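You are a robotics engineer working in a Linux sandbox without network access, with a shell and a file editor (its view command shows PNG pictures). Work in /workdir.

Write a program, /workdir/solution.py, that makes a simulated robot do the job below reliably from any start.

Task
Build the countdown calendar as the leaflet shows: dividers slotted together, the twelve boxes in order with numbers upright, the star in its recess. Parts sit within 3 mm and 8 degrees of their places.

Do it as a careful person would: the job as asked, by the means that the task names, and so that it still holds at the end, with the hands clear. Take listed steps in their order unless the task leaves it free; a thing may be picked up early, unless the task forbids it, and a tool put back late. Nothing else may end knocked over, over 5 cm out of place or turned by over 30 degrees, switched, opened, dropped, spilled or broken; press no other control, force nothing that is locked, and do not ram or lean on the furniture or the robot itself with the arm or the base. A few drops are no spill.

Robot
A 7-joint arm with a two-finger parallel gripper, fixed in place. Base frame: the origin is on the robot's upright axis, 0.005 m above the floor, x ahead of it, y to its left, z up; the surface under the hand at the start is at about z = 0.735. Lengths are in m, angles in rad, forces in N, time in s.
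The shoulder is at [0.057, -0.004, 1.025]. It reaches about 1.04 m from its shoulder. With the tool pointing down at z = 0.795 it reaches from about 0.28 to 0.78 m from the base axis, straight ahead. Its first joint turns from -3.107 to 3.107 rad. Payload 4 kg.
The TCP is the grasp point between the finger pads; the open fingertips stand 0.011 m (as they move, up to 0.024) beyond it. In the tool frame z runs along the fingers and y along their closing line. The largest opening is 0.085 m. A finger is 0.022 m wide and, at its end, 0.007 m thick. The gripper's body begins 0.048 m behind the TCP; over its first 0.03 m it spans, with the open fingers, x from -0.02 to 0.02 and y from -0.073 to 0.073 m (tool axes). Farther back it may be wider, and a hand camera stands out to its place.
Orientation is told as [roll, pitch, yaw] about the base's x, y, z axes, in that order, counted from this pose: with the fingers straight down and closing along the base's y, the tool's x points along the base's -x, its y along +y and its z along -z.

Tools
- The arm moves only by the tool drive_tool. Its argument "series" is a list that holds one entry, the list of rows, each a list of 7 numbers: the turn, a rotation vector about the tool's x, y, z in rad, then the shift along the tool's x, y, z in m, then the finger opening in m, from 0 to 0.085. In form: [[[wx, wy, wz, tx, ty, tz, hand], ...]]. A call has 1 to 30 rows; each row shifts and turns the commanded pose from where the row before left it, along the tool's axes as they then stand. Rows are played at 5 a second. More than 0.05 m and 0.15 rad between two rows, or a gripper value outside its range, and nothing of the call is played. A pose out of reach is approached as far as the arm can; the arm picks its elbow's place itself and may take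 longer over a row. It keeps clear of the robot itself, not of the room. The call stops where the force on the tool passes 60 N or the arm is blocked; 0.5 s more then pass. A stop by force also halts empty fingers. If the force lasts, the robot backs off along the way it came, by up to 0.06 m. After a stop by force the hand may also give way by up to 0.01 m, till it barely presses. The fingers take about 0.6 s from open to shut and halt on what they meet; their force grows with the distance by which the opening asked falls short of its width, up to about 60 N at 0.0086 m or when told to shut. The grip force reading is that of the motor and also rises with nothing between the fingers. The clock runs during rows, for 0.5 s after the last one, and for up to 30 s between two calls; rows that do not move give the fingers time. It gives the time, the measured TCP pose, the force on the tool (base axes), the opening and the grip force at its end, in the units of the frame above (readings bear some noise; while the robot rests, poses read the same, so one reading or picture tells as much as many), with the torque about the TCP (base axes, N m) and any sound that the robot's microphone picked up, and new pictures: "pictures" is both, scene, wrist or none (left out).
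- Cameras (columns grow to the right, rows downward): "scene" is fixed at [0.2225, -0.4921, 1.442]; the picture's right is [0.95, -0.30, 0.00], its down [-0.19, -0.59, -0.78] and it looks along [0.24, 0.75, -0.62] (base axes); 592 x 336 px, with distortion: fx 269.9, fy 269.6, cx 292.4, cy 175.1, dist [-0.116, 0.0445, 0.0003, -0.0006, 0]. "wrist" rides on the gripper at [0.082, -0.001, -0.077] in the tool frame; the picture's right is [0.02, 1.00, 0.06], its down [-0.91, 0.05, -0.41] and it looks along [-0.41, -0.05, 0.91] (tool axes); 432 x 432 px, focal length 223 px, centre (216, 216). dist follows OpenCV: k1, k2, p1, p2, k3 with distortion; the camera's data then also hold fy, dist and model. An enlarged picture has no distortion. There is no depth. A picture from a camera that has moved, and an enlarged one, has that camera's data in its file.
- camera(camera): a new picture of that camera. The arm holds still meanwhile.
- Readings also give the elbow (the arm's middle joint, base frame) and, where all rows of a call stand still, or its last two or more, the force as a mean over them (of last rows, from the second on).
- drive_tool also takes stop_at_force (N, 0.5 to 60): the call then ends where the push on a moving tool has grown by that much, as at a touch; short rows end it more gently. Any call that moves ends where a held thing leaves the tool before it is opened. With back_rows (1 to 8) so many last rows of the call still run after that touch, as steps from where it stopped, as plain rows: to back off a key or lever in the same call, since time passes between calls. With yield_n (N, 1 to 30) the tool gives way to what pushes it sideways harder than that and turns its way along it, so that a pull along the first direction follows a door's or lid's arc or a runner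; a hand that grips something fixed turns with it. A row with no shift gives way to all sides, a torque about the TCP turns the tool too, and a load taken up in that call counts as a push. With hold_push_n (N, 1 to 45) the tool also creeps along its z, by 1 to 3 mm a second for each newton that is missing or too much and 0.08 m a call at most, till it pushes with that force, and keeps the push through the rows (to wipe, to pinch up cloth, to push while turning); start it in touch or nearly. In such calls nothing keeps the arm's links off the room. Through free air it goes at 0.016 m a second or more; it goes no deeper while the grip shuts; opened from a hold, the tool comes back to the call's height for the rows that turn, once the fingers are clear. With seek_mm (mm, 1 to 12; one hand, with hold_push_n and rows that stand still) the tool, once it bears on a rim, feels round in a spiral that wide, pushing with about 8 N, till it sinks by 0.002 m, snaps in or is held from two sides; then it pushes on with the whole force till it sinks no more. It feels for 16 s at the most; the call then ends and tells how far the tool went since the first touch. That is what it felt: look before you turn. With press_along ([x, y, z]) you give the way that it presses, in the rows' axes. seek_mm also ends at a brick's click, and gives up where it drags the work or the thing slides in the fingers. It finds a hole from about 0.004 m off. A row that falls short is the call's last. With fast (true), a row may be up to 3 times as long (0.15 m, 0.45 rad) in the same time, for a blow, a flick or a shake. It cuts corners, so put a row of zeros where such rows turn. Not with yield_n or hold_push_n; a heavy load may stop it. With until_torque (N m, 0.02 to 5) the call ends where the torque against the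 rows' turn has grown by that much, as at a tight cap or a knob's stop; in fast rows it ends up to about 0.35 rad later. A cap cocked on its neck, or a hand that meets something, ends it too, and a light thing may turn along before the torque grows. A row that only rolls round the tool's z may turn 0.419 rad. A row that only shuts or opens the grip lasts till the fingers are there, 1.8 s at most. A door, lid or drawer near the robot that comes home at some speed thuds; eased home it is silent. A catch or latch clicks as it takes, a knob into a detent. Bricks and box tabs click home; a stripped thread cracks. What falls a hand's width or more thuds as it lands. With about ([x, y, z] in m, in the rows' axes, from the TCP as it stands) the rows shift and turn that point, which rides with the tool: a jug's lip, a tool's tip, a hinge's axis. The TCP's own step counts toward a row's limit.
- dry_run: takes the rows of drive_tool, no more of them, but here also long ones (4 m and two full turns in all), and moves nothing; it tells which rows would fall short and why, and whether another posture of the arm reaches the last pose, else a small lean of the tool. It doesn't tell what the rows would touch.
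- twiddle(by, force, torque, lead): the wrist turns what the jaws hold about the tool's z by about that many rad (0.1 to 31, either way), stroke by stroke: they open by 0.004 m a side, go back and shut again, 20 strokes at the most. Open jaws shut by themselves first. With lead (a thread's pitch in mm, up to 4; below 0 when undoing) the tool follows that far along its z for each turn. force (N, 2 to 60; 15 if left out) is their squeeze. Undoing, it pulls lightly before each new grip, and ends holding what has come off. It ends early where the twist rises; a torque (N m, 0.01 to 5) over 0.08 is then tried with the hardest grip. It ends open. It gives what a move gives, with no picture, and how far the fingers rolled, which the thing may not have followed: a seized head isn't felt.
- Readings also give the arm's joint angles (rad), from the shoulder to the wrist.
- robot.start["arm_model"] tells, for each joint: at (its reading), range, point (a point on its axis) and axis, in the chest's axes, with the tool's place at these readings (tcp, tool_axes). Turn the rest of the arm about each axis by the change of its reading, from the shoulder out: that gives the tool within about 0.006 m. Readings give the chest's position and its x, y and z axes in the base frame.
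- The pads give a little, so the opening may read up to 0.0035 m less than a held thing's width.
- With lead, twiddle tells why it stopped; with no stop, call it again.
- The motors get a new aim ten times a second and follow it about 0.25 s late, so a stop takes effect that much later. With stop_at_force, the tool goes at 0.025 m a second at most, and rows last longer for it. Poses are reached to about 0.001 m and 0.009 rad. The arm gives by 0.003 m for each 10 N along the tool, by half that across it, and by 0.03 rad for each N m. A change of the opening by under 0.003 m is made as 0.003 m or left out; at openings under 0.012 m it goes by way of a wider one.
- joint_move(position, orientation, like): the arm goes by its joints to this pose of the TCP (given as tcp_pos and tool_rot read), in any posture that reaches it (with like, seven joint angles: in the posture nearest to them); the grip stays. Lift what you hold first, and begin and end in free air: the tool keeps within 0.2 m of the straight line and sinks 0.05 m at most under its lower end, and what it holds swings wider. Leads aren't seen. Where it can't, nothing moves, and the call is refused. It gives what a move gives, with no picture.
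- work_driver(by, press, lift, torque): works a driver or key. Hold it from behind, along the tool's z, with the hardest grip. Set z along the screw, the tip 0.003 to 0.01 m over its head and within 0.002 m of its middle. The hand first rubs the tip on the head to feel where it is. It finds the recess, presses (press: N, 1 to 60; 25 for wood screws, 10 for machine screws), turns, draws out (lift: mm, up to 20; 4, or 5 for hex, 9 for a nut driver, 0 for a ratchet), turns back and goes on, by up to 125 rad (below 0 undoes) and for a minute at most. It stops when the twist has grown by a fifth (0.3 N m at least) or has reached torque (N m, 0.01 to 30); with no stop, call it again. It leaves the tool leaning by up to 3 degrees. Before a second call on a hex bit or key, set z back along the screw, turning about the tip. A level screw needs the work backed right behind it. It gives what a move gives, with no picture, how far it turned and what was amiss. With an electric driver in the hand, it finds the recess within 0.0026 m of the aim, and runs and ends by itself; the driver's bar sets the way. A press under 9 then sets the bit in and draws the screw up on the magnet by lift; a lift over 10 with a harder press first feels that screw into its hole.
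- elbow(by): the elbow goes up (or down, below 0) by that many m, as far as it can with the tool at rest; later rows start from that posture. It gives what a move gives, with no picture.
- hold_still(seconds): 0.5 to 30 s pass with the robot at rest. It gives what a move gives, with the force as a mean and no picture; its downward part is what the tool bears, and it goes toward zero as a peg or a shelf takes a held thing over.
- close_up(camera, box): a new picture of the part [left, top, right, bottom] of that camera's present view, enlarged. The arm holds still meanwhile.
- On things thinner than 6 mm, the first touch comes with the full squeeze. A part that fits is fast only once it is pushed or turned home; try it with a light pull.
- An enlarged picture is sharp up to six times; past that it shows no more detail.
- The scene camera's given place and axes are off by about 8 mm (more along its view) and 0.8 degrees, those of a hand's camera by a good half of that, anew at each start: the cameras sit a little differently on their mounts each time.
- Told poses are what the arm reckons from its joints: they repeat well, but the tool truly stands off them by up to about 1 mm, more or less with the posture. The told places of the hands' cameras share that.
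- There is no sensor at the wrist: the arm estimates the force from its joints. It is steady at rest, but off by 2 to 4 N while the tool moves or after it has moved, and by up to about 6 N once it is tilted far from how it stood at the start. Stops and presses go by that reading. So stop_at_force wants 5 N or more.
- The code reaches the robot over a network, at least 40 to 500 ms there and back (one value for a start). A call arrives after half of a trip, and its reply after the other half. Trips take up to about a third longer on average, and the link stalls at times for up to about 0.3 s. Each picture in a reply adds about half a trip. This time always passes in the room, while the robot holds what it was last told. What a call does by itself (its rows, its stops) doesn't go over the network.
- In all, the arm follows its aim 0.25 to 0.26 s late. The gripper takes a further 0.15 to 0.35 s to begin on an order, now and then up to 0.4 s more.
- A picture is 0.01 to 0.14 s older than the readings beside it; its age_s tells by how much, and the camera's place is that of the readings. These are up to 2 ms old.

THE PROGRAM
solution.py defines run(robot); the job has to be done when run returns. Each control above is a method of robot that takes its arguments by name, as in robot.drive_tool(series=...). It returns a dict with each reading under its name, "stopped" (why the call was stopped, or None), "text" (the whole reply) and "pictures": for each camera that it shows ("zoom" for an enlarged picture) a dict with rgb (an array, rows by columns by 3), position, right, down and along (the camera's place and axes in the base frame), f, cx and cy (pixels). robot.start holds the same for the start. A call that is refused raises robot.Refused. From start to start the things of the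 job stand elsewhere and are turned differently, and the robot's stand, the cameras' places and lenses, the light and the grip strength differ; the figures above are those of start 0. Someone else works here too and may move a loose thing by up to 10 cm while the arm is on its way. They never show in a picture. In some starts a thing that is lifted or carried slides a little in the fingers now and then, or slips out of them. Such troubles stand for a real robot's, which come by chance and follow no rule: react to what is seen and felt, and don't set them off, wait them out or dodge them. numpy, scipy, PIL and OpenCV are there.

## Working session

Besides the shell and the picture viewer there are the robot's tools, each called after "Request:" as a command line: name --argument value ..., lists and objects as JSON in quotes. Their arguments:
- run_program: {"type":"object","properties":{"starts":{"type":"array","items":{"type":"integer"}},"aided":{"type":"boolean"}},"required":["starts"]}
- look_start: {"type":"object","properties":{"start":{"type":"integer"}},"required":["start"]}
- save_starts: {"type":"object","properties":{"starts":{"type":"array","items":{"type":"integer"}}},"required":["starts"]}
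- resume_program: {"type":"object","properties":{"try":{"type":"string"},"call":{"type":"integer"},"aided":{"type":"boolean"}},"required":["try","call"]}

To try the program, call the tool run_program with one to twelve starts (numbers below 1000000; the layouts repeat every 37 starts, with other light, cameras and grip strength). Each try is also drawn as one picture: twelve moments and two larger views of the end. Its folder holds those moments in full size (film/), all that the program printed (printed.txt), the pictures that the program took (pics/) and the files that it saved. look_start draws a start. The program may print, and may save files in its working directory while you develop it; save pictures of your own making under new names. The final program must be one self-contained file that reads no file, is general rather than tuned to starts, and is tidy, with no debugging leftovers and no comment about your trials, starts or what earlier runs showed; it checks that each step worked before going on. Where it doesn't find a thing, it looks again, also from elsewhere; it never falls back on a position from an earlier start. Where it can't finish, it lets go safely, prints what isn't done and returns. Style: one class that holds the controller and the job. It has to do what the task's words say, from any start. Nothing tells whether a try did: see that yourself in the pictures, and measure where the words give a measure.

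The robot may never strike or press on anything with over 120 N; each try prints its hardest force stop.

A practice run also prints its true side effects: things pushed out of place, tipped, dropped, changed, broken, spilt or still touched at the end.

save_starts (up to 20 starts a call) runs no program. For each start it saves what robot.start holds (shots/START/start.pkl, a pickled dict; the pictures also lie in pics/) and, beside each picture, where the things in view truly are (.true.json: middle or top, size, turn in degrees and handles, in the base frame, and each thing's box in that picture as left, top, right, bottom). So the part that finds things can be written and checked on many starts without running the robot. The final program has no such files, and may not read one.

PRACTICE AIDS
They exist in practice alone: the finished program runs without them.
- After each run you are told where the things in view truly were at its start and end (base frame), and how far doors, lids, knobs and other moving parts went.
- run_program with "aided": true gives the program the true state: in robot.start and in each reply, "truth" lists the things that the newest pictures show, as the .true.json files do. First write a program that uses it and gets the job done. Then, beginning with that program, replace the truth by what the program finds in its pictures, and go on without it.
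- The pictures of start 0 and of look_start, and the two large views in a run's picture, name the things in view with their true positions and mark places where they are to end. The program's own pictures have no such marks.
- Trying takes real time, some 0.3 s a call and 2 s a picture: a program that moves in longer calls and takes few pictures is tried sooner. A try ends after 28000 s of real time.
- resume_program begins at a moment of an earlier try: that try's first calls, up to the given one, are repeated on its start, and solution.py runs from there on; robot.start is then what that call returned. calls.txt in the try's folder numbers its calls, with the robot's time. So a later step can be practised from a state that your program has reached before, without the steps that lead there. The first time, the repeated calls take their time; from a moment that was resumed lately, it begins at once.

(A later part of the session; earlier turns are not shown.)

```bash
cd /workdir && cat src/g_job.py
```

```text
    # ------------------------------------------------------------ taking a part

    def handle(self, part):
        """What the fingers take a part by: the kind of grip, the pose of its top and its width."""
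        kind, pose = KINDS[part.kind], part.pose
        if part.kind not in DIVIDER_LENGTH or not on_face(pose):
            return kind, pose, kind.width * self.scale
        height, thickness = DIVIDER_HEIGHT * self.scale, DIVIDER_THICKNESS * self.scale
        slope = np.arctan2(pose[2, 2], abs(pose[2, 1]))
        rise, run = abs(np.sin(slope)), np.cos(slope)
        middle = pose @ level([0, 0, -height / 2], np.pi * (pose[2, 1] < 0))
        top = thickness - (height * rise + thickness * run) / 2
        return (FLAT, middle @ turn(slope - np.pi / 2, 0, 0) @ shift(0, 0, top),
                height * run + thickness * rise)

    def grips(self, part, kind, top):
        """Ways to hold a part: the hand's offset, how deep it bites and what speaks against it."""
        if part.kind == "star":
            return [(turn(0, 0, yaw) @ level([0, 2.4 * MM * self.scale, 0], flip), 1.0, 0.0)
                    for yaw in np.radians(range(0, 360, 72)) for flip in (0, np.pi)]
        if part.kind == "box":
            pitches = (-0.8, -0.4, 0, 0.4, 0.8, 1.1, 1.3) if tipped(part.pose) else (0,)
            return [(turn(0, 0, yaw) @ turn(0, pitch, 0) @ shift(-5 * MM * np.sign(pitch), 0, 0),
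                     1.0, pitch ** 2)
                    for yaw, pitch in product(np.radians(range(0, 360, 15)), pitches)]
        half = DIVIDER_LENGTH[part.kind] * self.scale / 2
        if kind is FLAT:
            # The hand leans, so that the fingertips' corners get right down to the ground.
            _, run, rise = part.pose[:3, 2] @ top[:3, :3]
            slant = turn(np.clip(rise * run, -0.15, 0.15), 0, 0)
            slots = np.multiply(DIVIDER_SLOTS[part.kind], self.scale)
            spots = [x for x in np.linspace(-1, 1, 25) * (half - 6 * MM)
                     if abs(x - slots).min() > 8 * MM]
            return [(slant @ level([x, 0, 0], flip) @ turn(0, side * pitch, 0)
                     @ shift(-side * 10 * MM, 0, 0), 1.0, 4 * abs(x) + 2 * abs(pitch - 0.45))
                    for x, flip, side, pitch in product(spots, (0, np.pi), (-1, 1), (0.2, 0.45, 0.8))]
        ways = [(pitch, 1) for pitch in (-0.5, -0.3, -0.15, 0, 0.15, 0.3, 0.5)] + [(0, 0.45)]
        return [(level([share * (half - 16 * MM), 0, 0], flip) @ turn(0, pitch, 0), bite,
                 (share != 0 or pitch != 0 or bite < 1) + abs(share) / 4 + abs(pitch) + 1 - bite)
                for flip, share, (pitch, bite) in product((0, np.pi), np.arange(-3, 4) / 3, ways)]

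    def obstacles(self, part):
        """Points on what stands round a part: the tray, the other parts, the wooden holders."""
        points = [place(self.tray, self.models["tray"].points)]
        points += [self.points_of(other) for other in self.others()]
        if part.kind in DIVIDER_LENGTH and tipped(part.pose):
            _, top, width = self.handle(part)
            rails = grid(0.1, 0.1, 2 * MM).reshape(-1, 3) + [*top[:2, 3], self.mat + HOLDER_HEIGHT]
            beside = abs(place(inverse(top), rails)[:, 1]) > width / 2 + 2 * MM
            wooden = [wood(sample(view.rgb, project(view, rails))) > 0.5 for view in part.views]
            points.append(rails[np.all([beside, ~self.over_tray(rails), *wooden], 0)])
        return np.concatenate(points)

    @staticmethod
    def crowding(tool, gap, obstacles):
        """By how many millimetres the open fingers come too near to the obstacles."""
        x, y, z = place(inverse(tool), obstacles).T
        behind = fingertip(gap) - z
        outer = gap / 2 + np.interp(behind, [4 * MM, 7 * MM], [7 * MM, 13 * MM])
        clearance = np.max([abs(x) - 11 * MM, abs(y) - outer, -behind], 0).min()
        return max(0.0, 1.5 - clearance / MM)

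    def strain(self, tool):
        """What speaks against a tool pose: the wrist's range, the leaflet, things on the table."""
        twist = abs(twist_of(tool))
        inward = -tool[:2, 2] @ unit(wrist_of(tool)[:2])
        hand = place(inverse(self.tray) @ tool, HAND)
        return (0.1 * twist ** 2 + 10 * max(0, twist - 2.5) + 10 * max(0, inward - 0.15)
                + 20 * max(0, hand[:2, 1].mean() - 0.19) + 200 * max(0, 0.012 - hand[:, 2].min()))

    def hold_for(self, pose, target, symmetry):
        """Of the target's turns, the best one for a part that is so held, and its cost."""
        options = []
        for angle in np.arange(symmetry) * 2 * np.pi / symmetry:
            turned = target @ turn(0, 0, angle)
            tool = raised(turned, 0.04) @ inverse(pose)
            cost = self.strain(tool) + 300 * max(0, norm(wrist_of(tool)) - FULL_REACH)
            options.append((cost + 0.1 * abs(twist_of(tool) - twist_of(self.aim)), turned, cost))
        return min(options, key=lambda option: option[0])[1:]

    def plan_grasp(self, part, target):
        """The best tool pose and opening for taking the part to the target."""
        kind, top, width = self.handle(part)
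        obstacles = self.obstacles(part)
        tips = rectangle(11 * MM, width / 2 + 7 * MM, fingertip(width))
        options = []
        for grip, bite, cost in self.grips(part, kind, top):
            depth = kind.bite * bite * self.scale
            centre = top @ shift(0, 0, -depth / 2) @ grip
            upright = centre @ shift(0, 0, fingertip(width) - depth / 2) @ DOWN
            tool = leaned(upright, origin(centre), FULL_REACH)
            dip = -depth - place(inverse(top) @ tool, tips)[:, 2].min()
            tool = shift(*top[:3, 2] * dip) @ tool
            cost += self.strain(tool) + 25 * abs(rotvec(inverse(upright) @ tool)[0])
            cost += 2 * (1 + tool[2, 2])
            if not tipped(part.pose):
                cost += min(2, self.hold_for(inverse(tool) @ top, target, kind.symmetry)[1])
            for step in inverse(tool) @ self.misses:
                cost += 3 * step[1, 1] ** 8 * np.exp(-norm(origin(step)) / (25 * MM))
            for room, squeezed in ((8 * MM, 0), (4 * MM, 0.6)):
                crowding = self.crowding(tool, width + room, obstacles)
                options.append((cost + squeezed + crowding, tool, width + room))
        cost, tool, gap = min(options, key=lambda option: option[0])
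        log("grasp", cost, twist_of(tool), p6(inverse(top) @ tool @ DOWN), gap, self.crowding(tool, gap, obstacles))  #DEV
        return tool, gap

    def reach(self, grasp, tolerance):
        self.ease(grasp)
        if norm(origin(self.tool) - origin(grasp)) > tolerance:
            raise RuntimeError("something is in the fingers' way")

    def close_on(self, part, kind, top, width):
        """Shuts the fingers on a part whose top lies between them, and notes how they hold it."""
        gap = self.grip(width - kind.squeeze)
        log("gripped", (gap - width) * 1000, self.reading["grasp_force"], self.reading["force"], p6(inverse(top) @ self.tool @ DOWN))  #DEV
        least_gap = self.gap + 1.2 * MM
        if not least_gap < gap < width + 4 * MM:
            raise RuntimeError("the fingers missed it")
        pose = inverse(self.tool) @ top
        centre = np.array([0, 0, fingertip(gap) - kind.bite / 2])
        for axis in (2, 0) if part.kind in DIVIDER_LENGTH else (2,):
            line = pose[:3, axis]
            pose = turned_about(pose, centre, np.cross(line, unit(line * [1, 0, 1])))
        if part.kind != "star":
            pose[1, 3] = 0
        self.held = SimpleNamespace(part=part, kind=kind, pose=pose, width=width, least_gap=least_gap,
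                                    upright=kind is not FLAT and part.pose[:3, 2] @ top[:3, 2] > 0)

    def take(self, part, target):
        """Grips the part and lifts it a little."""
        kind, top, width = self.handle(part)
        grasp, self.gap = self.plan_grasp(part, target)
        self.misses = np.append(self.misses, [grasp], 0)
        near = 25 * MM if tipped(part.pose) else kind.bite + 6 * MM
        self.travel(leaned(grasp @ shift(0, 0, -0.05), origin(top), FULL_REACH),
                    grasp @ shift(0, 0, -near))
        if kind is FLAT:
            # The fingertips feel for the ground and close in light touch with it.
            self.reach(raised(grasp, -2.5 * MM), 5.5 * MM)
            log("ground", (self.tool[2, 3] - grasp[2, 3]) * 1000, (self.aim[2, 3] - grasp[2, 3]) * 1000, self.reading["force"])  #DEV
            self.play([raised(self.aim, -MM)] * 2)
            if self.grip(width - kind.squeeze) < width - 2.5 * MM and abs(part.pose[2, 2]) > 0.15:
                # A leaning divider turns up on its edge between the fingers.
                kind, width = KINDS[part.kind], DIVIDER_THICKNESS * self.scale
                top = top @ shift(0, 0, DIVIDER_HEIGHT * self.scale - width)
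        else:
            self.reach(grasp, 2 * MM)
            if self.tool[2, 3] < grasp[2, 3] - MM:
                self.move(raised(self.aim, 1.2 * MM))
        self.close_on(part, kind, top, width)
        if not self.move(raised(self.aim, 12 * MM), step=6.5 * MM):
            raise RuntimeError("it is stuck")
        self.misses = self.misses[:-1]

    def overhangs(self, part):
        """Whether a divider lies on the gable with its top edge over the cells."""
        kind, top, _ = self.handle(part)
        off = inverse(self.bench(part, kind)) @ top
        return (kind is FLAT and abs(part.pose[2, 2]) < 0.12 and norm(rotvec(off)) < 0.12
                and (abs(origin(off)) < [10 * MM, 2.5 * MM, 2 * MM]).all())

    def scoop(self, part):
        """Pinches an overhanging divider's top edge with a leaning hand and stands it up.

        The upper fingertip is set on its face first, so that the lower one can't push it away.
        """
        height, thickness = DIVIDER_HEIGHT * self.scale, DIVIDER_THICKNESS * self.scale
        bite, self.gap = 14 * MM, 15 * MM
        top = self.handle(part)[1]
        foot = level([*top[:2, 3], self.tray[2, 3]], yaw_of(top)) @ shift(0, height / 2, 0)
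        flip = sideways(yaw_of(top), origin(top)) - yaw_of(top)
        hand = turn(SCOOP_LEAN, 0, 0) @ level([0, -self.gap / 2, fingertip(self.gap)], flip) @ DOWN
        touch = foot @ shift(0, bite - height, thickness) @ hand
        self.travel(touch @ shift(0, 0, -0.05), touch @ shift(0, 0, -0.02))
        self.reach(touch, 4 * MM)
        log("under", p6(inverse(touch) @ self.tool), self.reading["force"])  #DEV
        if _STATE.get("peek"): self.picture(origin(top), 0.05)  #DEV
        self.grip(0)
        log("pinched", p6(inverse(touch) @ self.tool), self.reading["force"], self.reading["finger_gap"])  #DEV
        if _STATE.get("peek"): self.picture(origin(top), 0.05)  #DEV
        self.move(raised(touch, 20 * MM), step=4 * MM)
        pose = self.tool @ shift(0, 0, fingertip(thickness) - bite) @ DOWN @ turn(0, 0, -flip)
        self.close_on(part, KINDS[part.kind], pose, thickness)
        if _STATE.get("peek"): self.picture(origin(top), 0.05)  #DEV
        self.move(raised(foot, height + 9 * MM) @ inverse(self.held.pose))
        self.regrip(raised(foot, height))

    def check_hold(self, doubt=0.15 * MM):
        """Measures how the part sits in the fingers; doubt is that along a divider."""
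        held, model = self.held, self.models[self.held.part.kind]
        view = self.picture(place(self.tool @ held.pose, model.points), 8 * MM)
        slack, slides = [2 * MM, 0.5 * MM, 2 * MM, 0.01, 0.03, 0.03], (0, 4 * MM, 8 * MM)
        if held.part.kind in DIVIDER_LENGTH:
            slack, slides = [doubt, 0.5 * MM, 0.5 * MM, 0.003, 0.002, 0.01], (0,)
        fits = [fit([view], model, raised(view.tool @ held.pose, -slide), slack, 2.5 * MM,
                    view.tool @ shift(0, 0, 18 * MM)) for slide in slides]
        found = best_of(fits)
        pose = inverse(view.tool) @ found.pose
        log("hold", found.score, len(found.met), (origin(pose) - origin(held.pose)) * 1000, np.degrees(rotvec(pose @ inverse(held.pose))), origin(pose) * 1000)  #DEV
        _STATE.setdefault("hold", []).append((len(_VIEWS) - 1, held.part.kind, held.pose, pose))  #DEV
        if found.score > 0.5:
            held.pose = pose

    def held_well(self, target):
        """Whether the part can go to the target as it is held."""
        kind, pose = self.held.kind, self.held.pose
        bite = fingertip(self.held.width) - pose[2, 3]
        return (self.held.upright and norm(tilt_of(DOWN @ pose)) < 0.1
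                and abs(pose[0, 3]) < 6 * MM and bite > 0.55 * kind.bite
                and self.hold_for(pose, target, kind.symmetry)[1] < 2.5)

    # ------------------------------------------------------------ placing a part

    def let_go(self):
        width, self.held = self.held.width, None
        self.grip(width + 4 * MM)

    def withdraw(self):
        self.move(self.aim, self.aim @ shift(0, 0, -0.03), step=8 * MM)

    def bench(self, part, kind):
        """Where a part's top is when it is set down on the gable."""
        x, y = PITCH, TRAY_INNER[1] + 19 * MM
        if kind is FLAT:
            x, y = 0, TRAY_INNER[1] + DIVIDER_HEIGHT / 2 - OVERHANG
        elif part.kind in DIVIDER_LENGTH:
            x, y = 0, TRAY_OUTER[1]
        return self.tray @ shift(*np.array([x, y, kind.height]) * self.scale)

    def over_bench(self):
        """Carries the held part over the gable and gives the pose in which to set it down."""
        held, part = self.held, self.held.part
        target = self.bench(part, held.kind)
        symmetry = held.kind.symmetry if part.kind in DIVIDER_LENGTH else 24
        if symmetry == 2 and not held.upright:
            height = DIVIDER_HEIGHT * self.scale
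            target = (target @ shift(0, 0.6 * height, MM - height) @ turn(SCOOP_LEAN, 0, 0)
                      @ shift(0, 0, height))
        target = self.hold_for(held.pose, target, symmetry)[0]
        target = leaned(target @ inverse(held.pose), origin(target), FULL_REACH) @ held.pose
        self.travel(raised(target, 18 * MM) @ inverse(held.pose))
        if part.kind not in DIVIDER_LENGTH:
            self.check_hold()
        return target

    def set_down(self, target):
        """Lowers the held part to the target, or until it touches, and lets go."""
        held, part = self.held, self.held.part
        self.ease(raised(target, -0.5 * MM) @ inverse(held.pose), 6, 1.5 * MM)
        log("set down", p6(inverse(target) @ self.tool @ held.pose), self.reading["force"], self.reading["joint angles"])  #DEV
        self.let_go()
        part.pose = target
        if held.kind is FLAT:
            edge = np.array([0, DIVIDER_HEIGHT, DIVIDER_THICKNESS]) * self.scale / 2
            part.pose = target @ shift(*-edge) @ turn(np.pi / 2, 0, 0)

    def regrip(self, target):
        """Stands the held divider at the target and slides the opened fingers to its middle."""
        held = self.held
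        flip = np.pi * (held.pose[0, 0] > 0)
        self.set_down(target)
        depth = fingertip(held.width) - held.kind.bite * self.scale
        self.reach(target @ level([0, 0, depth], flip) @ DOWN, 3 * MM)
        self.close_on(held.part, held.kind, target, held.width)
        self.check_hold(3 * MM)

    def settle(self, goal, tolerance):
        """Goes to the goal until the hand's turn about the vertical is right."""
        for _ in range(8):
            self.move(goal @ turn(0, 0, 0.02), goal)
            if abs(rotvec(inverse(goal) @ self.tool)[2]) < tolerance:
                return

    def feel_in(self, start):
        """Presses lightly from a pose in touch and feels round until the part sinks."""
        along = (start @ self.held.pose)[:3, 0]
        across = np.cross(UP, along)
        if self.held.part.kind in DIVIDER_LENGTH:
            path = [(0, 0), (0, 1.1), (0, -1.1), (1, -1.3), (1, 1.3), (-1, 1.3), (-1, -1.3),
                    (0, -2.2), (0, 2.2)]
        else:
            path = [(0, 0), *ring(1.3, 7)[:, :2], *ring(2.2, 10)[:, :2]]
        for x, y in path:
            pose = shift(*(x * along + y * across - 2 * UP) * MM) @ start
            self.play([pose] * 2)
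            log("feel", round(x, 1), round(y, 1), (origin(self.tool) - origin(pose)) * 1000, self.reading["force"], self.reading["wrist_torque"])  #DEV
            if self.tool[2, 3] - pose[2, 3] < 0.8 * MM:
                return True
        return False

    def insert(self, goal):
        """Brings the held part from just over its place down to the goal.

        The camera sees a held divider edge-on and can't tell how far it has slid down in the
        fingers, so it is lowered slowly and may be home before the hand is.
        """
        kind, divider = self.held.kind, self.held.part.kind in DIVIDER_LENGTH
        doubt, step = (kind.bite, 1.5 * MM) if divider else (2 * MM, 4 * MM)
        self.settle(raised(goal, kind.sunk * self.scale + doubt), 0.002 if divider else 0.005)
        if not divider and not self.feel_in(raised(goal, kind.sunk * self.scale)):
            return False
        for _ in range(4):
            self.ease(raised(self.aim, goal[2, 3] - self.aim[2, 3]), 8, step)
            log("sunk", (origin(self.tool) - origin(goal)) * 1000, self.reading["force"])  #DEV
            if self.tool[2, 3] - goal[2, 3] < 2 * MM:
                return True
            if not self.feel_in(shift(*origin(self.tool) - origin(goal)) @ goal):
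                break
        return self.tool[2, 3] - goal[2, 3] < doubt

    def put(self, target):
        """Puts the held part into its place and lets go. False if it doesn't go in."""
        kind = self.held.kind
        target = self.hold_for(self.held.pose, target, kind.symmetry)[0]
        spot = inverse(self.tray) @ target
        clear = kind.sunk * self.scale + 18 * MM
        self.travel(raised(target, clear) @ inverse(self.held.pose))
        for doubt in (0.15 * MM, 3 * MM):
            self.check_hold(doubt)
            self.check_tray()
            goal = self.tray @ spot @ inverse(self.held.pose)
            if self.insert(goal):
                self.held.part.pose = self.tray @ spot
                self.let_go()
                return True
            self.move(raised(self.aim, goal[2, 3] + clear - self.aim[2, 3]), step=0.01)
        return False

    # ------------------------------------------------------------ the job

    def leaflet(self):
        """The leaflet's steps: each part's kind and number, and its place in the tray."""
        def step(kind, number, x, y, yaw=0.0):
            top = KINDS[kind].height - KINDS[kind].sunk
            spot = level(np.array([x, y, top]) * self.scale, yaw)
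            return SimpleNamespace(kind=kind, number=number, spot=spot)

        return ([step("long", 0, 0, y * PITCH) for y in (0.5, -0.5)]
                + [step("short", 0, x * PITCH, 0, np.pi / 2) for x in (-1, 1, 0)]
                + [step("box", n + 1, (n % 4 - 1.5) * PITCH, (1 - n // 4) * PITCH)
                   for n in range(12)]
                + [step("star", 0, 0, RECESS_Y)])

    def sits_at(self, part, step):
        off = inverse(self.tray @ step.spot) @ part.pose
        return (norm(origin(off)) < 2.7 * MM and off[2, 2] > np.cos(0.08)
                and abs(wrap(yaw_of(off), 2 * np.pi / KINDS[part.kind].symmetry)) < 0.1)

    def carry(self, part, target):
        """Takes the part to the target or, if it isn't held right for that, to the gable."""
        if self.overhangs(part):
            self.scoop(part)
        else:
            self.take(part, target)
        if part.kind in DIVIDER_LENGTH and self.held.upright and not self.held_well(target):
            self.regrip(self.over_bench())
        if not (self.held_well(target) and self.put(target)):
            self.set_down(self.over_bench())
        self.withdraw()

    def free_hand(self):
        """Sets down what the hand holds, opens it a little and draws it back."""
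        if self.held:
            self.set_down(self.over_bench())
        else:
            self.grip(self.reading["finger_gap"] + 4 * MM)
        self.withdraw()

    def build_in(self, step):
        """Carries a part until it is seen to sit in the step's place, and gives that part."""
        self.misses = np.zeros((0, 4, 4))
        if not any(alike(step, part) for part in self.loose):
            self.survey(0.1, -0.1)
        part = self.unlist(step)
        for _ in range(16):
            target = self.tray @ step.spot
            seen = part and next(filter(None, self.looks_for(part, target)), None)
            if not seen:
                raise RuntimeError("a part is nowhere to be seen")
            part.pose, part.views = seen.pose, seen.views
            if self.sits_at(part, step):
                return part
            if tipped(part.pose) and not self.over_tray(self.points_of(part)).any():
                self.loose.append(part)
                fallen, part = part, self.unlist(step)
                if part is not fallen:
                    continue
            try:
                self.carry(part, target)
            except RuntimeError as trouble:
                log("TROUBLE", trouble, p6(inverse(self.tray) @ self.tool @ DOWN)); print(len(_REC), end=" ")  #DEV
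                print(f"{name_of(part)}: {trouble}")
                self.free_hand()
        raise RuntimeError("a part won't go into its place")

    def build(self):
        """Does the steps that aren't done, in their order."""
        for index, step in enumerate(self.steps):
            if index not in self.placed:
                log("=====", step.kind, step.number)  #DEV
                _STATE.setdefault("lists", {})[index] = _lists(self)  #DEV
                if index >= _STATE.get("until", 99): return  #DEV
                self.placed[index] = self.build_in(step)

    def inspect(self):
        """Looks over the calendar and lists as loose the boxes and the star if not in place."""
        self.stand_over(0, 0.02)
        view = self.picture(place(self.tray, self.models["tray"].points), 0.01)
        for index, part in list(self.placed.items()):
            if part.kind not in DIVIDER_LENGTH:
                seen = self.measure(part.kind, [view], part.pose)
                off = seen and inverse(part.pose) @ seen.pose
                log("inspect", part.number, seen and (round(seen.score, 2), p6(off)))  #DEV
                if not (seen and alike(seen, part) and norm(off[:2, 3]) < 2 * MM
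                        and norm(rotvec(off)) < 0.12):
                    self.loose.append(self.placed.pop(index))

    def run(self):
        try:
            self.calibrate()
            self.steps = self.leaflet()
            self.survey()
            self.build()
            self.inspect()
            self.build()
        except (RuntimeError, self.robot.Refused) as trouble:
            log(_tb.format_exc())  #DEV
            undone = [step for index, step in enumerate(self.steps) if index not in self.placed]
            print(f"Stopped: {trouble}. Not done: {', '.join(map(name_of, undone))}.")
            with suppress(RuntimeError, self.robot.Refused):
                if self.held:
                    self.ease(raised(self.aim, self.mat - self.aim[2, 3]), 6)
                    self.let_go()
                self.withdraw()


def run(robot):
    CalendarBuilder(robot).run()
```

```bash
cd /workdir && cat src/c_vision.py src/d_parts.py; cat dev/ed.py dev/build.sh
```

```text
# ---------------------------------------------------------------- pictures
# A view has a picture (rgb), the camera's pose, f and centre, and the mask of its fingers.

Sighting = namedtuple("Sighting", "score pose")


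def project(view, points, camera=None):
    camera = view.camera if camera is None else camera
    seen = (points - camera[:3, 3]) @ camera[:3, :3]
    return seen[..., :2] / np.maximum(seen[..., 2:], 1e-3) * view.f + view.centre


def sample(image, pixels):
    flat = (pixels.reshape(len(pixels), -1, 2) - 0.5).clip(-9, 9999).astype(np.float32)
    values = cv2.remap(image, flat, None, cv2.INTER_LINEAR, borderMode=cv2.BORDER_REPLICATE)
    return values.reshape(pixels.shape[:-1] + image.shape[2:])


def shown(view, pixels, margin=2):
    """Which pixels lie in the picture and clear of the fingers."""
    size = np.array(view.rgb.shape[1::-1])
    inside = ((pixels > margin) & (pixels < size - margin)).all(-1)
    return inside & (sample(view.fingers, pixels) == 0)


def hide(view, points):
    """Marks what lies behind a body with these corners as not shown."""
    cv2.fillConvexPoly(view.fingers, cv2.convexHull(np.int32(project(view, points))), 255)


def grid(half_x, half_y, step):
    x, y = (np.arange(-round(half / step), round(half / step) + 1) * step
            for half in (half_x, half_y))
    return np.stack([*np.meshgrid(x, -y), np.zeros((len(y), len(x)))], -1)


def plan_view(view, points):
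    """The picture's colours at a grid of points, and which of them it shows."""
    pixels = project(view, points)
    seen = shown(view, pixels)
    spacing = np.median(np.append(norm(np.diff(pixels, axis=1))[seen[:, 1:]], 1))
    smooth = cv2.GaussianBlur(view.rgb, (0, 0), np.clip(0.35 * spacing, 0.1, 4))
    return sample(smooth, pixels), seen


def stencil(shape, yaw, half, step):
    """A shape's outlines, turned and filled, on grid(half, half, step)."""
    middle = round(half / step)
    image = np.zeros((2 * middle + 1,) * 2, np.uint8)
    corners = [place(turn(0, 0, yaw), outline)[:, :2] * [1, -1] / step + middle
               for outline in shape]
    cv2.fillPoly(image, [np.int32(c * 16) for c in corners], 255, cv2.LINE_AA, 4)
    return image.astype(np.float32) / 255


def tint(rgb, weights):
    """A colour contrast that hardly depends on the brightness."""
    return (np.log(rgb + 12) @ np.float32(weights)).astype(np.float32)


def hue(rgb):
    """Colours with most of their brightness taken out."""
    logs = np.log(rgb + 25)
    return logs - 0.7 * logs.mean(-1, keepdims=True)


def colours_at(views, points):
    """The hues of the points, in all views that show them."""
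    pixels = [project(view, points) for view in views]
    return np.concatenate([hue(sample(view.rgb, at))[shown(view, at)]
                           for view, at in zip(views, pixels)])


def find_edges(view, model, pose, span):
    """Looks across each visible edge of the model, span pixels either way."""
    points = place(pose, model.points)
    pixels = project(view, points)
    along = unit(project(view, place(pose, model.points + model.along * 1e-4)) - pixels)
    facing = (unit(origin(view.camera) - points) * (model.normals @ pose[:3, :3].T)).sum(1)
    index = np.flatnonzero((facing > 0.2) & shown(view, pixels, 4))
    if len(index) < 8:
        return None
    pixels, along, faces = pixels[index], along[index], model.faces[index]
    outward = along[:, ::-1] * [-1, 1]
    offsets = np.arange(-span - 4, span + 4.01, 0.5)
    lines = pixels[:, None] + outward[:, None] * offsets[:, None]
    colours = np.mean([sample(view.rgb, lines + k * along[:, None]) for k in (-1.5, 0, 1.5)], 0)
    slope = 2 * norm(gaussian_filter1d(colours, 1.5, axis=1, order=1))
    merit = np.sqrt(slope)
    inner = (offsets > -4 - span / 2) & (offsets < -1)
    for face in set(faces):
        own = colours[faces == face]
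        usual = np.median(own[:, inner], axis=(0, 1))
        merit[faces == face] *= np.roll(1 / (1 + (norm(own - usual) / 30) ** 2), 4, axis=1)
    merit *= (slope >= np.roll(slope, 1, 1)) & (slope > np.roll(slope, -1, 1))
    merit *= (abs(offsets) <= span) * (1 - 0.3 * (offsets / span) ** 2) * shown(view, lines)
    best, row = merit.argmax(1), np.arange(len(index))
    before, peak, after = (slope[row, best + k] for k in (-1, 0, 1))
    offset = offsets[best] + 0.25 * (before - after) / np.minimum(before - 2 * peak + after, -1e-6)
    good = (merit[row, best] > 0.5) & (peak > 3)
    return SimpleNamespace(view=view, sought=index, index=index[good], outward=outward[good],
                           pixels=(pixels + outward * offset[:, None])[good])


def edge_errors(edges, points, camera=None):
    miss = project(edges.view, points[edges.index], camera) - edges.pixels
    return (miss * edges.outward).sum(1)


def fit(views, model, pose, slack, within, frame=None):
    """Moves a model onto the edges of the pictures.

    slack is the doubt about the given pose (three shifts and three turns, in its own axes or in
    those of frame) and within how far off its edges are sought. The score is the share of the
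    edges that were met.
    """
    def moved(x):
        change = x * slack
        return frame @ shift(*change[:3]) @ turn(*change[3:]) @ inverse(frame) @ pose

    def errors(x):
        points = place(moved(x), model.points)
        return np.concatenate([edge_errors(edges, points) for edges in found])

    frame = pose if frame is None else frame
    slack, x = np.array(slack), np.zeros(6)
    density = np.mean([view.f / norm(origin(view.camera) - origin(pose)) for view in views])
    close = max(0.8, 0.25 * MM * density)
    for span in np.maximum(within * density * np.array([1, 0.7, 0.4, 0.2, 0]), 2.5 * close):
        found = [find_edges(view, model, moved(x), span) for view in views]
        found = [edges for edges in found if edges and len(edges.index)]
        if not found:
            return SimpleNamespace(pose=pose, score=0.0, edges=[], met=np.zeros(0, int))
        for width in span * np.array([1, 0.5, 0.3, 0.2, 0.2]):
            miss = errors(x)
            slopes = np.stack([errors(x + step) - miss for step in np.eye(6) * 0.01], 1) / 0.01
            weighted = slopes.T / (1 + (miss / width) ** 2) / close ** 2
            x = x - np.linalg.solve(weighted @ slopes + np.eye(6), weighted @ miss + x)
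    met = np.concatenate([edges.index for edges in found])[abs(errors(x)) < close]
    score = len(met) / sum(len(edges.sought) for edges in found)
    return SimpleNamespace(pose=moved(x), score=score, edges=found, met=met)


def spot_tray(view, middle, half, yaws, scale):
    """The best match of the tray's red rim round a point: its likeness and pose."""
    step = 3 * MM
    points = grid(half, half, step) + [middle[0], middle[1], TABLE_GUESS + TRAY_HEIGHT]
    rgb, seen = plan_view(view, points)
    red = np.clip((tint(rgb, [1, -1.5, 0.5]) - 0.3) * 4, 0, 1) * seen
    eye, best = origin(view.camera), (0.0, None)
    for yaw, size in product(yaws, np.arange(0.82, 1.15, 0.04)):
        rim = stencil([size * outline for outline in tray_outlines()], yaw, 0.18, step)
        pattern = rim - cv2.GaussianBlur(rim, (0, 0), 5)
        match = cv2.filter2D(red, -1, pattern / (pattern * rim).sum())
        at = np.unravel_index(match.argmax(), match.shape)
        if match[at] > best[0]:
            best = (match[at], level(eye + (points[at] - eye) * scale / size, yaw))
    return best


@cache
def number_patterns():
    """The knob's disc as a mask, and every number in it at every sixth degree."""
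    words = np.array([[INK.index(c) for c in word] for word in NUMBERS.split()], np.float32)
    inks = words.reshape(3, 15, 4, 17).transpose(0, 2, 1, 3).reshape(12, 15, 17)
    disc = norm(grid(10, 10, 1)) < 9.6
    patterns = np.array([
        cv2.warpAffine(np.pad(-ink, ((4, 2), (2, 2))),
                       cv2.getRotationMatrix2D((10, 10), degrees, 1), (21, 21))[disc]
        for ink in inks for degrees in range(0, 360, 6)])
    return disc, unit(patterns - patterns.mean(1, keepdims=True))


def number_match(patches):
    """The likeness of each patch to each number at each turn."""
    contrast = patches / np.maximum(patches.mean(1, keepdims=True), 1) - 1
    contrast /= np.maximum(norm(contrast), 1.5)[:, None]
    return (contrast @ number_patterns()[1].T).reshape(-1, 12, 60)


def best_of(sightings):
    return max(filter(None, sightings), key=lambda sighting: sighting.score, default=None)


def best_apart(sightings, distance):
    """The best sightings, no two of them closer together than the distance."""
    kept = []
    for one in sorted(sightings, key=lambda sighting: -sighting.score):
        if all(norm(one.pose[:2, 3] - other.pose[:2, 3]) > distance for other in kept):
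            kept.append(one)
    return kept


def spot_boxes(view, plane, half, scale):
    """The numbered knobs that lie in a plane, no farther than half from its middle."""
    disc = number_patterns()[0]
    points = grid(half + 10 * MM, half + 10 * MM, MM * scale)
    rgb, seen = plan_view(view, place(plane, points))
    grey = rgb.mean(-1)
    radius = norm(grid(10, 10, 1))
    inner, rim = (np.float32(zone / zone.sum()) for zone in (radius < 6.5, disc & (radius > 8.2)))
    likely = cv2.filter2D(grey, -1, inner) < 0.92 * cv2.filter2D(grey, -1, rim)
    likely &= cv2.erode(np.uint8(seen & (cv2.blur(grey, (9, 9)) > 50)), np.uint8(disc)) > 0
    likely = likely[10:-10, 10:-10]
    match = number_match(sliding_window_view(grey, disc.shape)[likely][:, disc]).max(1)
    sightings = [Sighting(row.max(), plane @ level(point, row.argmax() * np.pi / 30))
                 for row, point in zip(match, points[10:-10, 10:-10][likely]) if row.max() > 0.75]
    return best_apart(sightings, 25 * MM)


def read_number(view, pose, scale):
    """Reads a box whose pose is known but for quarter turns: likeness, number and true pose."""
    spots = grid(10, 10, 1)[number_patterns()[0]] + grid(0.5, 0.5, 0.25).reshape(-1, 1, 3)
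    match = number_match(plan_view(view, place(pose, spots * MM * scale))[0].mean(-1))
    match = match.max(0)[:, ::15]
    number, quarters = np.unravel_index(match.argmax(), match.shape)
    return match.max(), int(number) + 1, pose @ turn(0, 0, quarters * np.pi / 2)


def spot_star(view, plane, half, scale):
    """The best match of the star's golden top in a plane."""
    points = place(plane, grid(half + 25 * MM, half + 25 * MM, MM * scale))
    rgb, seen = plan_view(view, points)
    gold = np.maximum(np.minimum(rgb[..., 0], 1.3 * rgb[..., 1]) - rgb[..., 2], 0) * seen
    sightings = []
    for yaw in np.radians(np.arange(0, 72, 6)):
        top = stencil([ring(STAR_RADII, 10)], yaw, 24 * MM, MM)
        zone = cv2.dilate(top, np.ones((7, 7)))
        zone /= zone.sum()
        top -= (top * zone).sum()
        spread = cv2.filter2D(gold ** 2, -1, zone) - cv2.filter2D(gold, -1, zone) ** 2
        match = cv2.filter2D(gold, -1, top * zone)
        match /= np.sqrt(np.maximum(spread, 200) * (top ** 2 * zone).sum())
        at = np.unravel_index(match.argmax(), match.shape)
        pose = shift(*points[at] - origin(plane)) @ plane @ turn(0, 0, yaw)
        sightings.append(Sighting(match[at], pose))
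    return [best_of(sightings)]


def wood(rgb):
    """How far the colours are those of bare wood, from 0 to 1."""
    red, green, blue = np.moveaxis(rgb + 5, -1, 0)
    return np.clip((red / green - 0.85) * 8, 0, 1) * np.clip((green / blue - 1.05) * 8, 0, 1)


def spot_dividers(views, plane, half, length):
    """Bright strips of wood of that length, on which all views agree in a plane."""
    step = 1.5 * MM
    points = place(plane, grid(half + length / 2, half + length / 2, step))
    plans = [plan_view(view, points) for view in views]
    agreed = np.min([np.where(seen, wood(rgb) * (rgb[..., 1] + 5) / 200, 9)
                     for rgb, seen in plans], 0)
    agreed *= np.sum([seen for _, seen in plans], 0) >= min(2, len(views))
    middle, piece = len(agreed) // 2, length / step / 5
    sightings = []
    for degrees in range(180):
        warp = cv2.getRotationMatrix2D((middle, middle), -degrees, 1)
        image = cv2.warpAffine(agreed, warp, agreed.shape)
        flanks = [np.roll(image, side, 0) for side in (-2, 2)]
        ridge = np.clip(image - 0.7 * np.maximum(*flanks) - 0.3 * np.minimum(*flanks), -0.2, 0.5)
        pieces, beyond = cv2.blur(ridge, (int(piece), 1)), cv2.blur(ridge.clip(0), (5, 1))
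        along = [np.roll(pieces, round(k * piece), 1) for k in range(-2, 3)]
        match = np.min(along, 0) + np.mean(along, 0)
        for side in (-1, 1):
            match -= 0.4 * np.roll(beyond, side * round(2.5 * piece + 3), 1)
        peaks = (match > 0.15) & (match == cv2.dilate(match, np.ones((5, 41))))
        for row, column in np.argwhere(peaks):
            pose = turn(0, 0, np.radians(degrees)) @ shift(
                (column - middle) * step, (middle - row) * step, 0)
            sightings.append(Sighting(match[row, column], plane @ pose))
    return best_apart(sightings, 6 * MM)


def spot_sloping(views, plane, half, length):
    """Strips of wood near a plane that two views agree on, though they may slope."""
    strips = [(origin(view.camera), spot_dividers([view], plane, half, length)[:12])
              for view in views]
    sightings = []
    for (eye, firsts), (other_eye, seconds) in combinations(strips, 2):
        for first, second in product(firsts, seconds):
            normal = np.cross(origin(second.pose) - other_eye, second.pose[:3, 0])
            rays = place(first.pose, [[-length / 2, 0, 0], [length / 2, 0, 0]]) - eye
            a, b = eye + rays * ((other_eye - eye) @ normal / (rays @ normal))[:, None]
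            pitch = np.arcsin(unit(a - b)[2])
            if abs(pitch) < 0.5 and abs((a + b)[2] / 2 - plane[2, 3]) < 0.03:
                pose = level((a + b) / 2, bearing(b - a)) @ turn(0, pitch, 0)
                sightings.append(Sighting(first.score * second.score, pose))
    return sightings


def find_ends(views, pose, length, within, grain):
    """Slides a divider along itself to where the colours change at both of its ends.

    Patches of less than about half the grain, which is in millimetres, are overlooked.
    """
    x = np.arange(-170, 171) * MM
    steps, weights = np.zeros(len(x)), np.full(len(x), 0.5)
    for view in views:
        eye = unit(place(inverse(pose), origin(view.camera)))
        side = np.sign(eye[1]) * DIVIDER_THICKNESS / 2
        lines = [(0, 0)] * int(eye[2] > 0.5)
        lines += [(side, -depth * MM) for depth, least in ((6, 0.15), (12, 0.1), (24, 0.6))
                  if abs(eye[1]) > least]
        for y, z in lines:
            pixels = project(view, place(pose, np.stack([x, y + 0 * x, z + 0 * x], 1)))
            colours = median_filter(hue(sample(view.rgb, pixels)), (grain, 1))
            seen = minimum_filter(shown(view, pixels), 11) * (1 if z else 3)
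            steps += seen * np.tanh(25 * norm(gaussian_filter1d(colours, 1.2, axis=0, order=1)))
            weights += seen
    half = round(length / MM / 2)
    match = np.sqrt(np.roll(steps / weights, half) * np.roll(steps / weights, -half))
    match = gaussian_filter1d(match, 1) * (abs(x) < within)
    return Sighting(match.max(), pose @ shift(x[match.argmax()], 0, 0))


def on_divider(pose, part):
    """Whether a divider in that pose would run along the top edge of this part."""
    off = abs(inverse(part.pose) @ pose)
    return (off[0, 3] < DIVIDER_LENGTH.get(part.kind, 0) / 2 and off[1, 3] < 7 * MM
            and off[1, 1] > 0.9)


def alike(part, other):
    return (part.kind, part.number) == (other.kind, other.number)


def name_of(part):
    return {"box": f"box {part.number}", "star": "star"}.get(part.kind, f"{part.kind} divider")


def clues(view, colour, blur):
    """For each pixel, how like the colour it is and which way the edges near it run."""
    smooth = cv2.GaussianBlur(view.rgb, (0, 0), 0.8)
    dx, dy = (cv2.Sobel(np.log(smooth + 40), -1, k, 1 - k) / 8 for k in (1, 0))
    xx, xy, yy = (dx * dx).sum(-1), (dx * dy).sum(-1), (dy * dy).sum(-1)
    edges = np.dstack([yy - xx, -2 * xy]) / (xx + yy + 0.05 ** 2)[..., None]
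    edges = cv2.GaussianBlur(edges, (0, 0), blur) * max(1, blur / 1.5)
    like = 1 / (1 + (norm(hue(smooth) - colour) / 0.3) ** 4) / (1 + (xx + yy) / 0.06 ** 2)
    return np.float32(np.dstack([cv2.GaussianBlur(like, (0, 0), blur / 2), np.tanh(edges)]))


def rate(views, images, model, poses):
    """How well the model meets the clues of the views at each of many poses."""
    total, weight = 0.0, 0.0
    for view, image in zip(views, images):
        seen = np.float32(inverse(view.camera) @ poses)
        axes, at = seen[:, :3, :3].transpose(0, 2, 1), seen[:, None, :3, 3]
        points, inside, along, normals = (
            np.float32(values) @ axes
            for values in (model.points, model.inside, model.along, model.normals))
        points, inside = points + at, inside + at
        facing = np.clip(-3 * (normals * points).sum(-1) / at[..., 2], 1e-6, 1)
        heading = along[..., :2] * points[..., 2:] - points[..., :2] * along[..., 2:]
        x, y = np.moveaxis(unit(heading), -1, 0)
        edge, face = (sample(image, p[..., :2] / p[..., 2:] * view.f + np.float32(view.centre))
                      for p in (points, inside))
        match = (x * x - y * y) * edge[..., 1] + 2 * x * y * edge[..., 2]
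        total += (facing * face[..., 0] * (0.15 + match)).sum(1)
        weight += facing.sum(1)
    return total / weight


def spot_fallen(views, model, colour, centres, possible, random):
    """The likeliest poses, at any tilt, of a body of one colour near the given centres.

    Many random poses are jolted less and less, and the best of them are kept each time.
    possible tells from the body's points at each pose whether it can lie there.
    """
    middle = (model.points.min(0) + model.points.max(0)) / 2
    model = subset(model, np.linspace(0, len(model.points) - 1, 90).astype(int))
    model.points, model.inside = model.points - middle, model.inside - middle
    levers = norm(np.cross(model.points[:, None], np.eye(3))).max(0)
    density = np.mean([view.f / norm(origin(view.camera) - centres.mean(0)) for view in views])
    odds = np.min([sample(clues(view, colour, 10 * MM * density), project(view, centres))[:, 0]
                   for view in views], 0).astype(float) ** 3 + 1e-12
    poses = np.tile(np.eye(4), (20000, 1, 1))
    poses[:, :3, 3] = random.choice(centres, len(poses), p=odds / odds.sum())
    steepest = 0.5 if levers[1] > 50 * MM else 0.8
    angles = random.uniform(-1, 1, (len(poses), 3)) * [np.pi, steepest, np.pi]
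    poses[:, :3, :3] = Rotation.from_euler("xyz", angles).as_matrix()
    for step, count in zip(np.geomspace(5, 0.6, 14) * MM, np.geomspace(1000, 28, 14, dtype=int)):
        images = [clues(view, colour, max(0.7, 0.5 * step * density)) for view in views]
        free = possible(model.points @ poses[:, :3, :3].transpose(0, 2, 1) + poses[:, None, :3, 3])
        poses = poses[np.argsort(-rate(views, images, model, poses) - free)]
        firsts = np.unique(np.round(poses[:, :3, 3] / (6 * MM)), axis=0, return_index=True)[1]
        tries = np.repeat(poses[np.sort(firsts)[:count]], 8000 // count, 0)
        jolts = random.normal(0, 0.6 * step, (len(tries), 6))
        jolts[::8000 // count] = 0
        tries[:, :3, 3] += jolts[:, :3] * [1, 1, 2]
        turns = Rotation.from_rotvec(1.5 * jolts[:, 3:] / levers).as_matrix()
        turns[3::4] *= [1, -1, -1]
        tries[:, :3, :3] = tries[:, :3, :3] @ turns
        scores = rate(views, images, model, tries).reshape(-1, 8000 // count)
        poses = tries.reshape(*scores.shape, 4, 4)[np.arange(len(scores)), scores.argmax(1)]
    return best_apart([Sighting(score, pose @ shift(*-middle))
                       for score, pose in zip(scores.max(1), poses)], 0)[:5]
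def sub(f,*pairs):
    p='/workdir/src/'+f+'.py'; s=open(p).read()
    for a,b in zip(pairs[::2],pairs[1::2]):
        assert s.count(a)==1,(f,s.count(a),a[:80]); s=s.replace(a,b)
    open(p,'w').write(s)
def between(f,a,b,new):
    p='/workdir/src/'+f+'.py'; s=open(p).read(); i=s.index(a); j=s.index(b,i+1) if b else len(s)
    open(p,'w').write(s[:i]+new+s[j:])
#!/bin/bash
# build.sh            -> final (no DEV lines);  build.sh dev [extra.py] -> with hook
cd /workdir
if [ "$1" = dev ]; then cat src/*.py dev/hook.py $2 > solution.py; else cat src/*.py | grep -v '#DEV' > solution.py; fi
cat src/*.py dev/hook.py > dev/sol.py
python3 -c "import ast;ast.parse(open('solution.py').read())" && wc -l solution.py
```

```bash
cd /workdir && cat dev/x_drop.py dev/t_plan.py dev/hook.py; cat dev/lg.sh; nproc
```

```text
# ---- dev: open the fingers by chance while carrying (once per step)
_rng=[None]; _travel=CalendarBuilder.travel; _play=CalendarBuilder.play; _arm=[False]; _done=set()
def print(*a,**k):
    if str(a[0]).startswith(("Stopped","Traceback")) or len(str(a[0]))>300: __import__("builtins").print(str(a[0])[:60] if a[0][0]=="S" else a[0])
def _tr(self,goal,*a,**k):
    if _rng[0] is None: _rng[0]=np.random.default_rng(int(self.robot.start["pictures"]["wrist"]["rgb"].sum()))
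    _arm[0]=bool(self.held) and len(self.placed) not in _done and _rng[0].random()<_P[self.held.part.kind]
    if self.held: _done.add(len(self.placed))
    return _travel(self,goal,*a,**k)
def _pl(self,poses,**o):
    if _arm[0] and self.held:
        _arm[0]=False; r=_rng[0]; n=min(len(poses)-2,26)
        k=int(r.integers(0,n)) if r.random()<0.5 else int(r.integers(0,3))
        log("DROP",self.held.part.kind,self.held.part.number,k,n); rows=[]
        for i,pose in enumerate(poses[:k+3]):
            step=inverse(self.aim)@pose; row=np.round([*rotvec(step),*origin(step),self.gap+(0.012 if i>=k else 0)],4)
            self.aim=self.aim@shift(*row[3:6])@turn(*row[:3]); rows.append(row.tolist())
        self.robot.drive_tool(series=[rows])
        return _play(self,[self.aim]*3)
    return _play(self,poses,**o)
CalendarBuilder.travel=_tr; CalendarBuilder.play=_pl
import sys,time; sys.path.insert(0,'/workdir/dev')
from looks import *
from multiprocessing import Pool
cv2.setNumThreads(1)
def one(a):
    d,c=a.split(':'); c=int(c); d='/workdir/runs/'+d.replace('_','_start'); R,vs=load(d); b=builder(R); kind,T,s=logged(d,c)
    L=[l for l in R['extra']['lists'].values() if l['call']<=c][-1]; b.loose=[p for p in L['loose']]; b.placed=L['placed']
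    lost=b.unlist(SimpleNamespace(kind=kind,number=0))
    if '028' in a: b.loose=[p for p in b.loose if p.kind!=kind]
    views=[v for v in vs if c-2<=v.call<=c and 'look_at' in v.by]; b.aim=views[-1].tool
    part=b.measure(kind,views,b.starts(lost,views,b.tray@T)[0]); tool,gap=b.plan_grasp(part,b.tray); ims=[]
    for v in views:
        im=cv2.resize(bgr(v.rgb),None,fx=2,fy=2)
        for p in project(v,b.obstacles(part)): cv2.circle(im,tuple(np.int32(p*2)),2,(0,0,255),-1)
        for s in (-1,1): cv2.polylines(im,[np.int32(project(v,place(tool,rectangle(.011,.0035,fingertip(gap))+[0,s*(gap/2+.0035),0]))*2)],True,(255,0,0),3)
        cv2.putText(im,a,(4,40),0,1.3,(255,255,255),3); ims.append(im)
    return ims,a+" "+sol._LOG[-1]
if __name__=='__main__':
    with Pool(2) as p: out=p.map(one,sys.argv[1:],1)
    mont(sum([o[0] for o in out],[]),6,'/workdir/view/m.png',0.36); print("\n".join(o[1] for o in out))


# ---- dev hook
import pickle as _pk, traceback as _tb, time as _tm
np.set_printoptions(precision=4, suppress=True, linewidth=200)
_LOG = []; _REC = []; _VIEWS = []; _STATE = {}
def log(*a):
    _LOG.append(f"[{len(_REC)}] " + " ".join(f"{x:.4g}" if isinstance(x, (float, np.floating)) else str(x) for x in a))
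def p6(T): return np.r_[origin(T) * 1000, np.degrees(rotvec(T))].round(2)
class _Rec:
    def __init__(s, r): s.r = r; s.start = r.start; s.Refused = r.Refused
    def __getattr__(s, n):
        def f(**k):
            o = getattr(s.r, n)(**k)
            q = dict(o); q["pictures"] = {c: {a: b for a, b in p.items() if a != "rgb"} for c, p in o.get("pictures", {}).items()}
            _REC.append((n, k, q))
            if o.get("stopped"): log("STOP", o["stopped"][:90], o.get("force"), o.get("finger_gap"))
            for key in o:
                if key not in _KEYS: log("KEY", key, o[key])
            return o
        return f
_KEYS = {'stopped', 'text', 'clock', 'tcp_pos', 'tool_rot', 'force', 'wrist_torque', 'finger_gap', 'grasp_force', 'joint angles', 'elbow', "joints allow a turn about the tool's z of", 'chest position', 'chest axes', 'pictures', 'taken', 'truth', 'mean force', 'stops so far'}
class _K(set):
    def __contains__(s, k): return set.__contains__(s, k) or 'times; it has' in k or k.startswith('stopped in')
_KEYS = _K(_KEYS)
_view_of = CalendarBuilder.view_of
def _vo(self, picture, on_hand=True):
    import sys
    v = _view_of(self, picture, on_hand); fr = sys._getframe(1); names = []
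    while fr and len(names) < 5: names.append(fr.f_code.co_name); fr = fr.f_back
    v.call = len(_REC)
    _VIEWS.append(dict(call=len(_REC), by=names, f=v.f, told=v.told, camera=v.camera, centre=v.centre, tool=v.tool, gap=self.reading["finger_gap"], fingers=cv2.imencode(".png", v.fingers)[1], sum=int(picture["rgb"].sum())))
    return v
CalendarBuilder.view_of = _vo
def run(robot):
    b = CalendarBuilder(_Rec(robot)); t0 = _tm.time()
    try:
        _main(b)
    except Exception:
        log(_tb.format_exc()); print(_tb.format_exc()[-600:])
    finally:
        log("real time", _tm.time() - t0, "cpu", _tm.process_time())
        open("log.txt", "w").write("\n".join(_LOG) + "\n")
        _pk.dump(dict(rec=_REC, views=_VIEWS, state={k: v for k, v in vars(b).items() if k in ("tray", "scale", "mount", "mount_error", "mat")}, extra=_STATE), open("rec.pkl", "wb"))
def _main(b): b.run()
def _bare(p): return SimpleNamespace(**{**vars(p), "views": []})
def _lists(b): return dict(loose=[_bare(p) for p in b.loose], placed={k: _bare(p) for k, p in b.placed.items()}, tray=b.tray, call=len(_REC))
#!/bin/bash
# lg.sh run [from to] : compact log
awk -v a=${2:-0} -v b=${3:-99999} '{n=substr($1,2)+0} n>=a&&n<=b' /workdir/runs/$1/log.txt | grep -v "${X:-] feel\|] tray\|] loose}" | sed -E 's/array//g; s/ +/ /g; s/\[ /[/g; s/-?0\. /0 /g; s/,//g; s/stopped in row ([0-9]+): the force.*commanded po/row \1/' | cut -c1-170
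2
```

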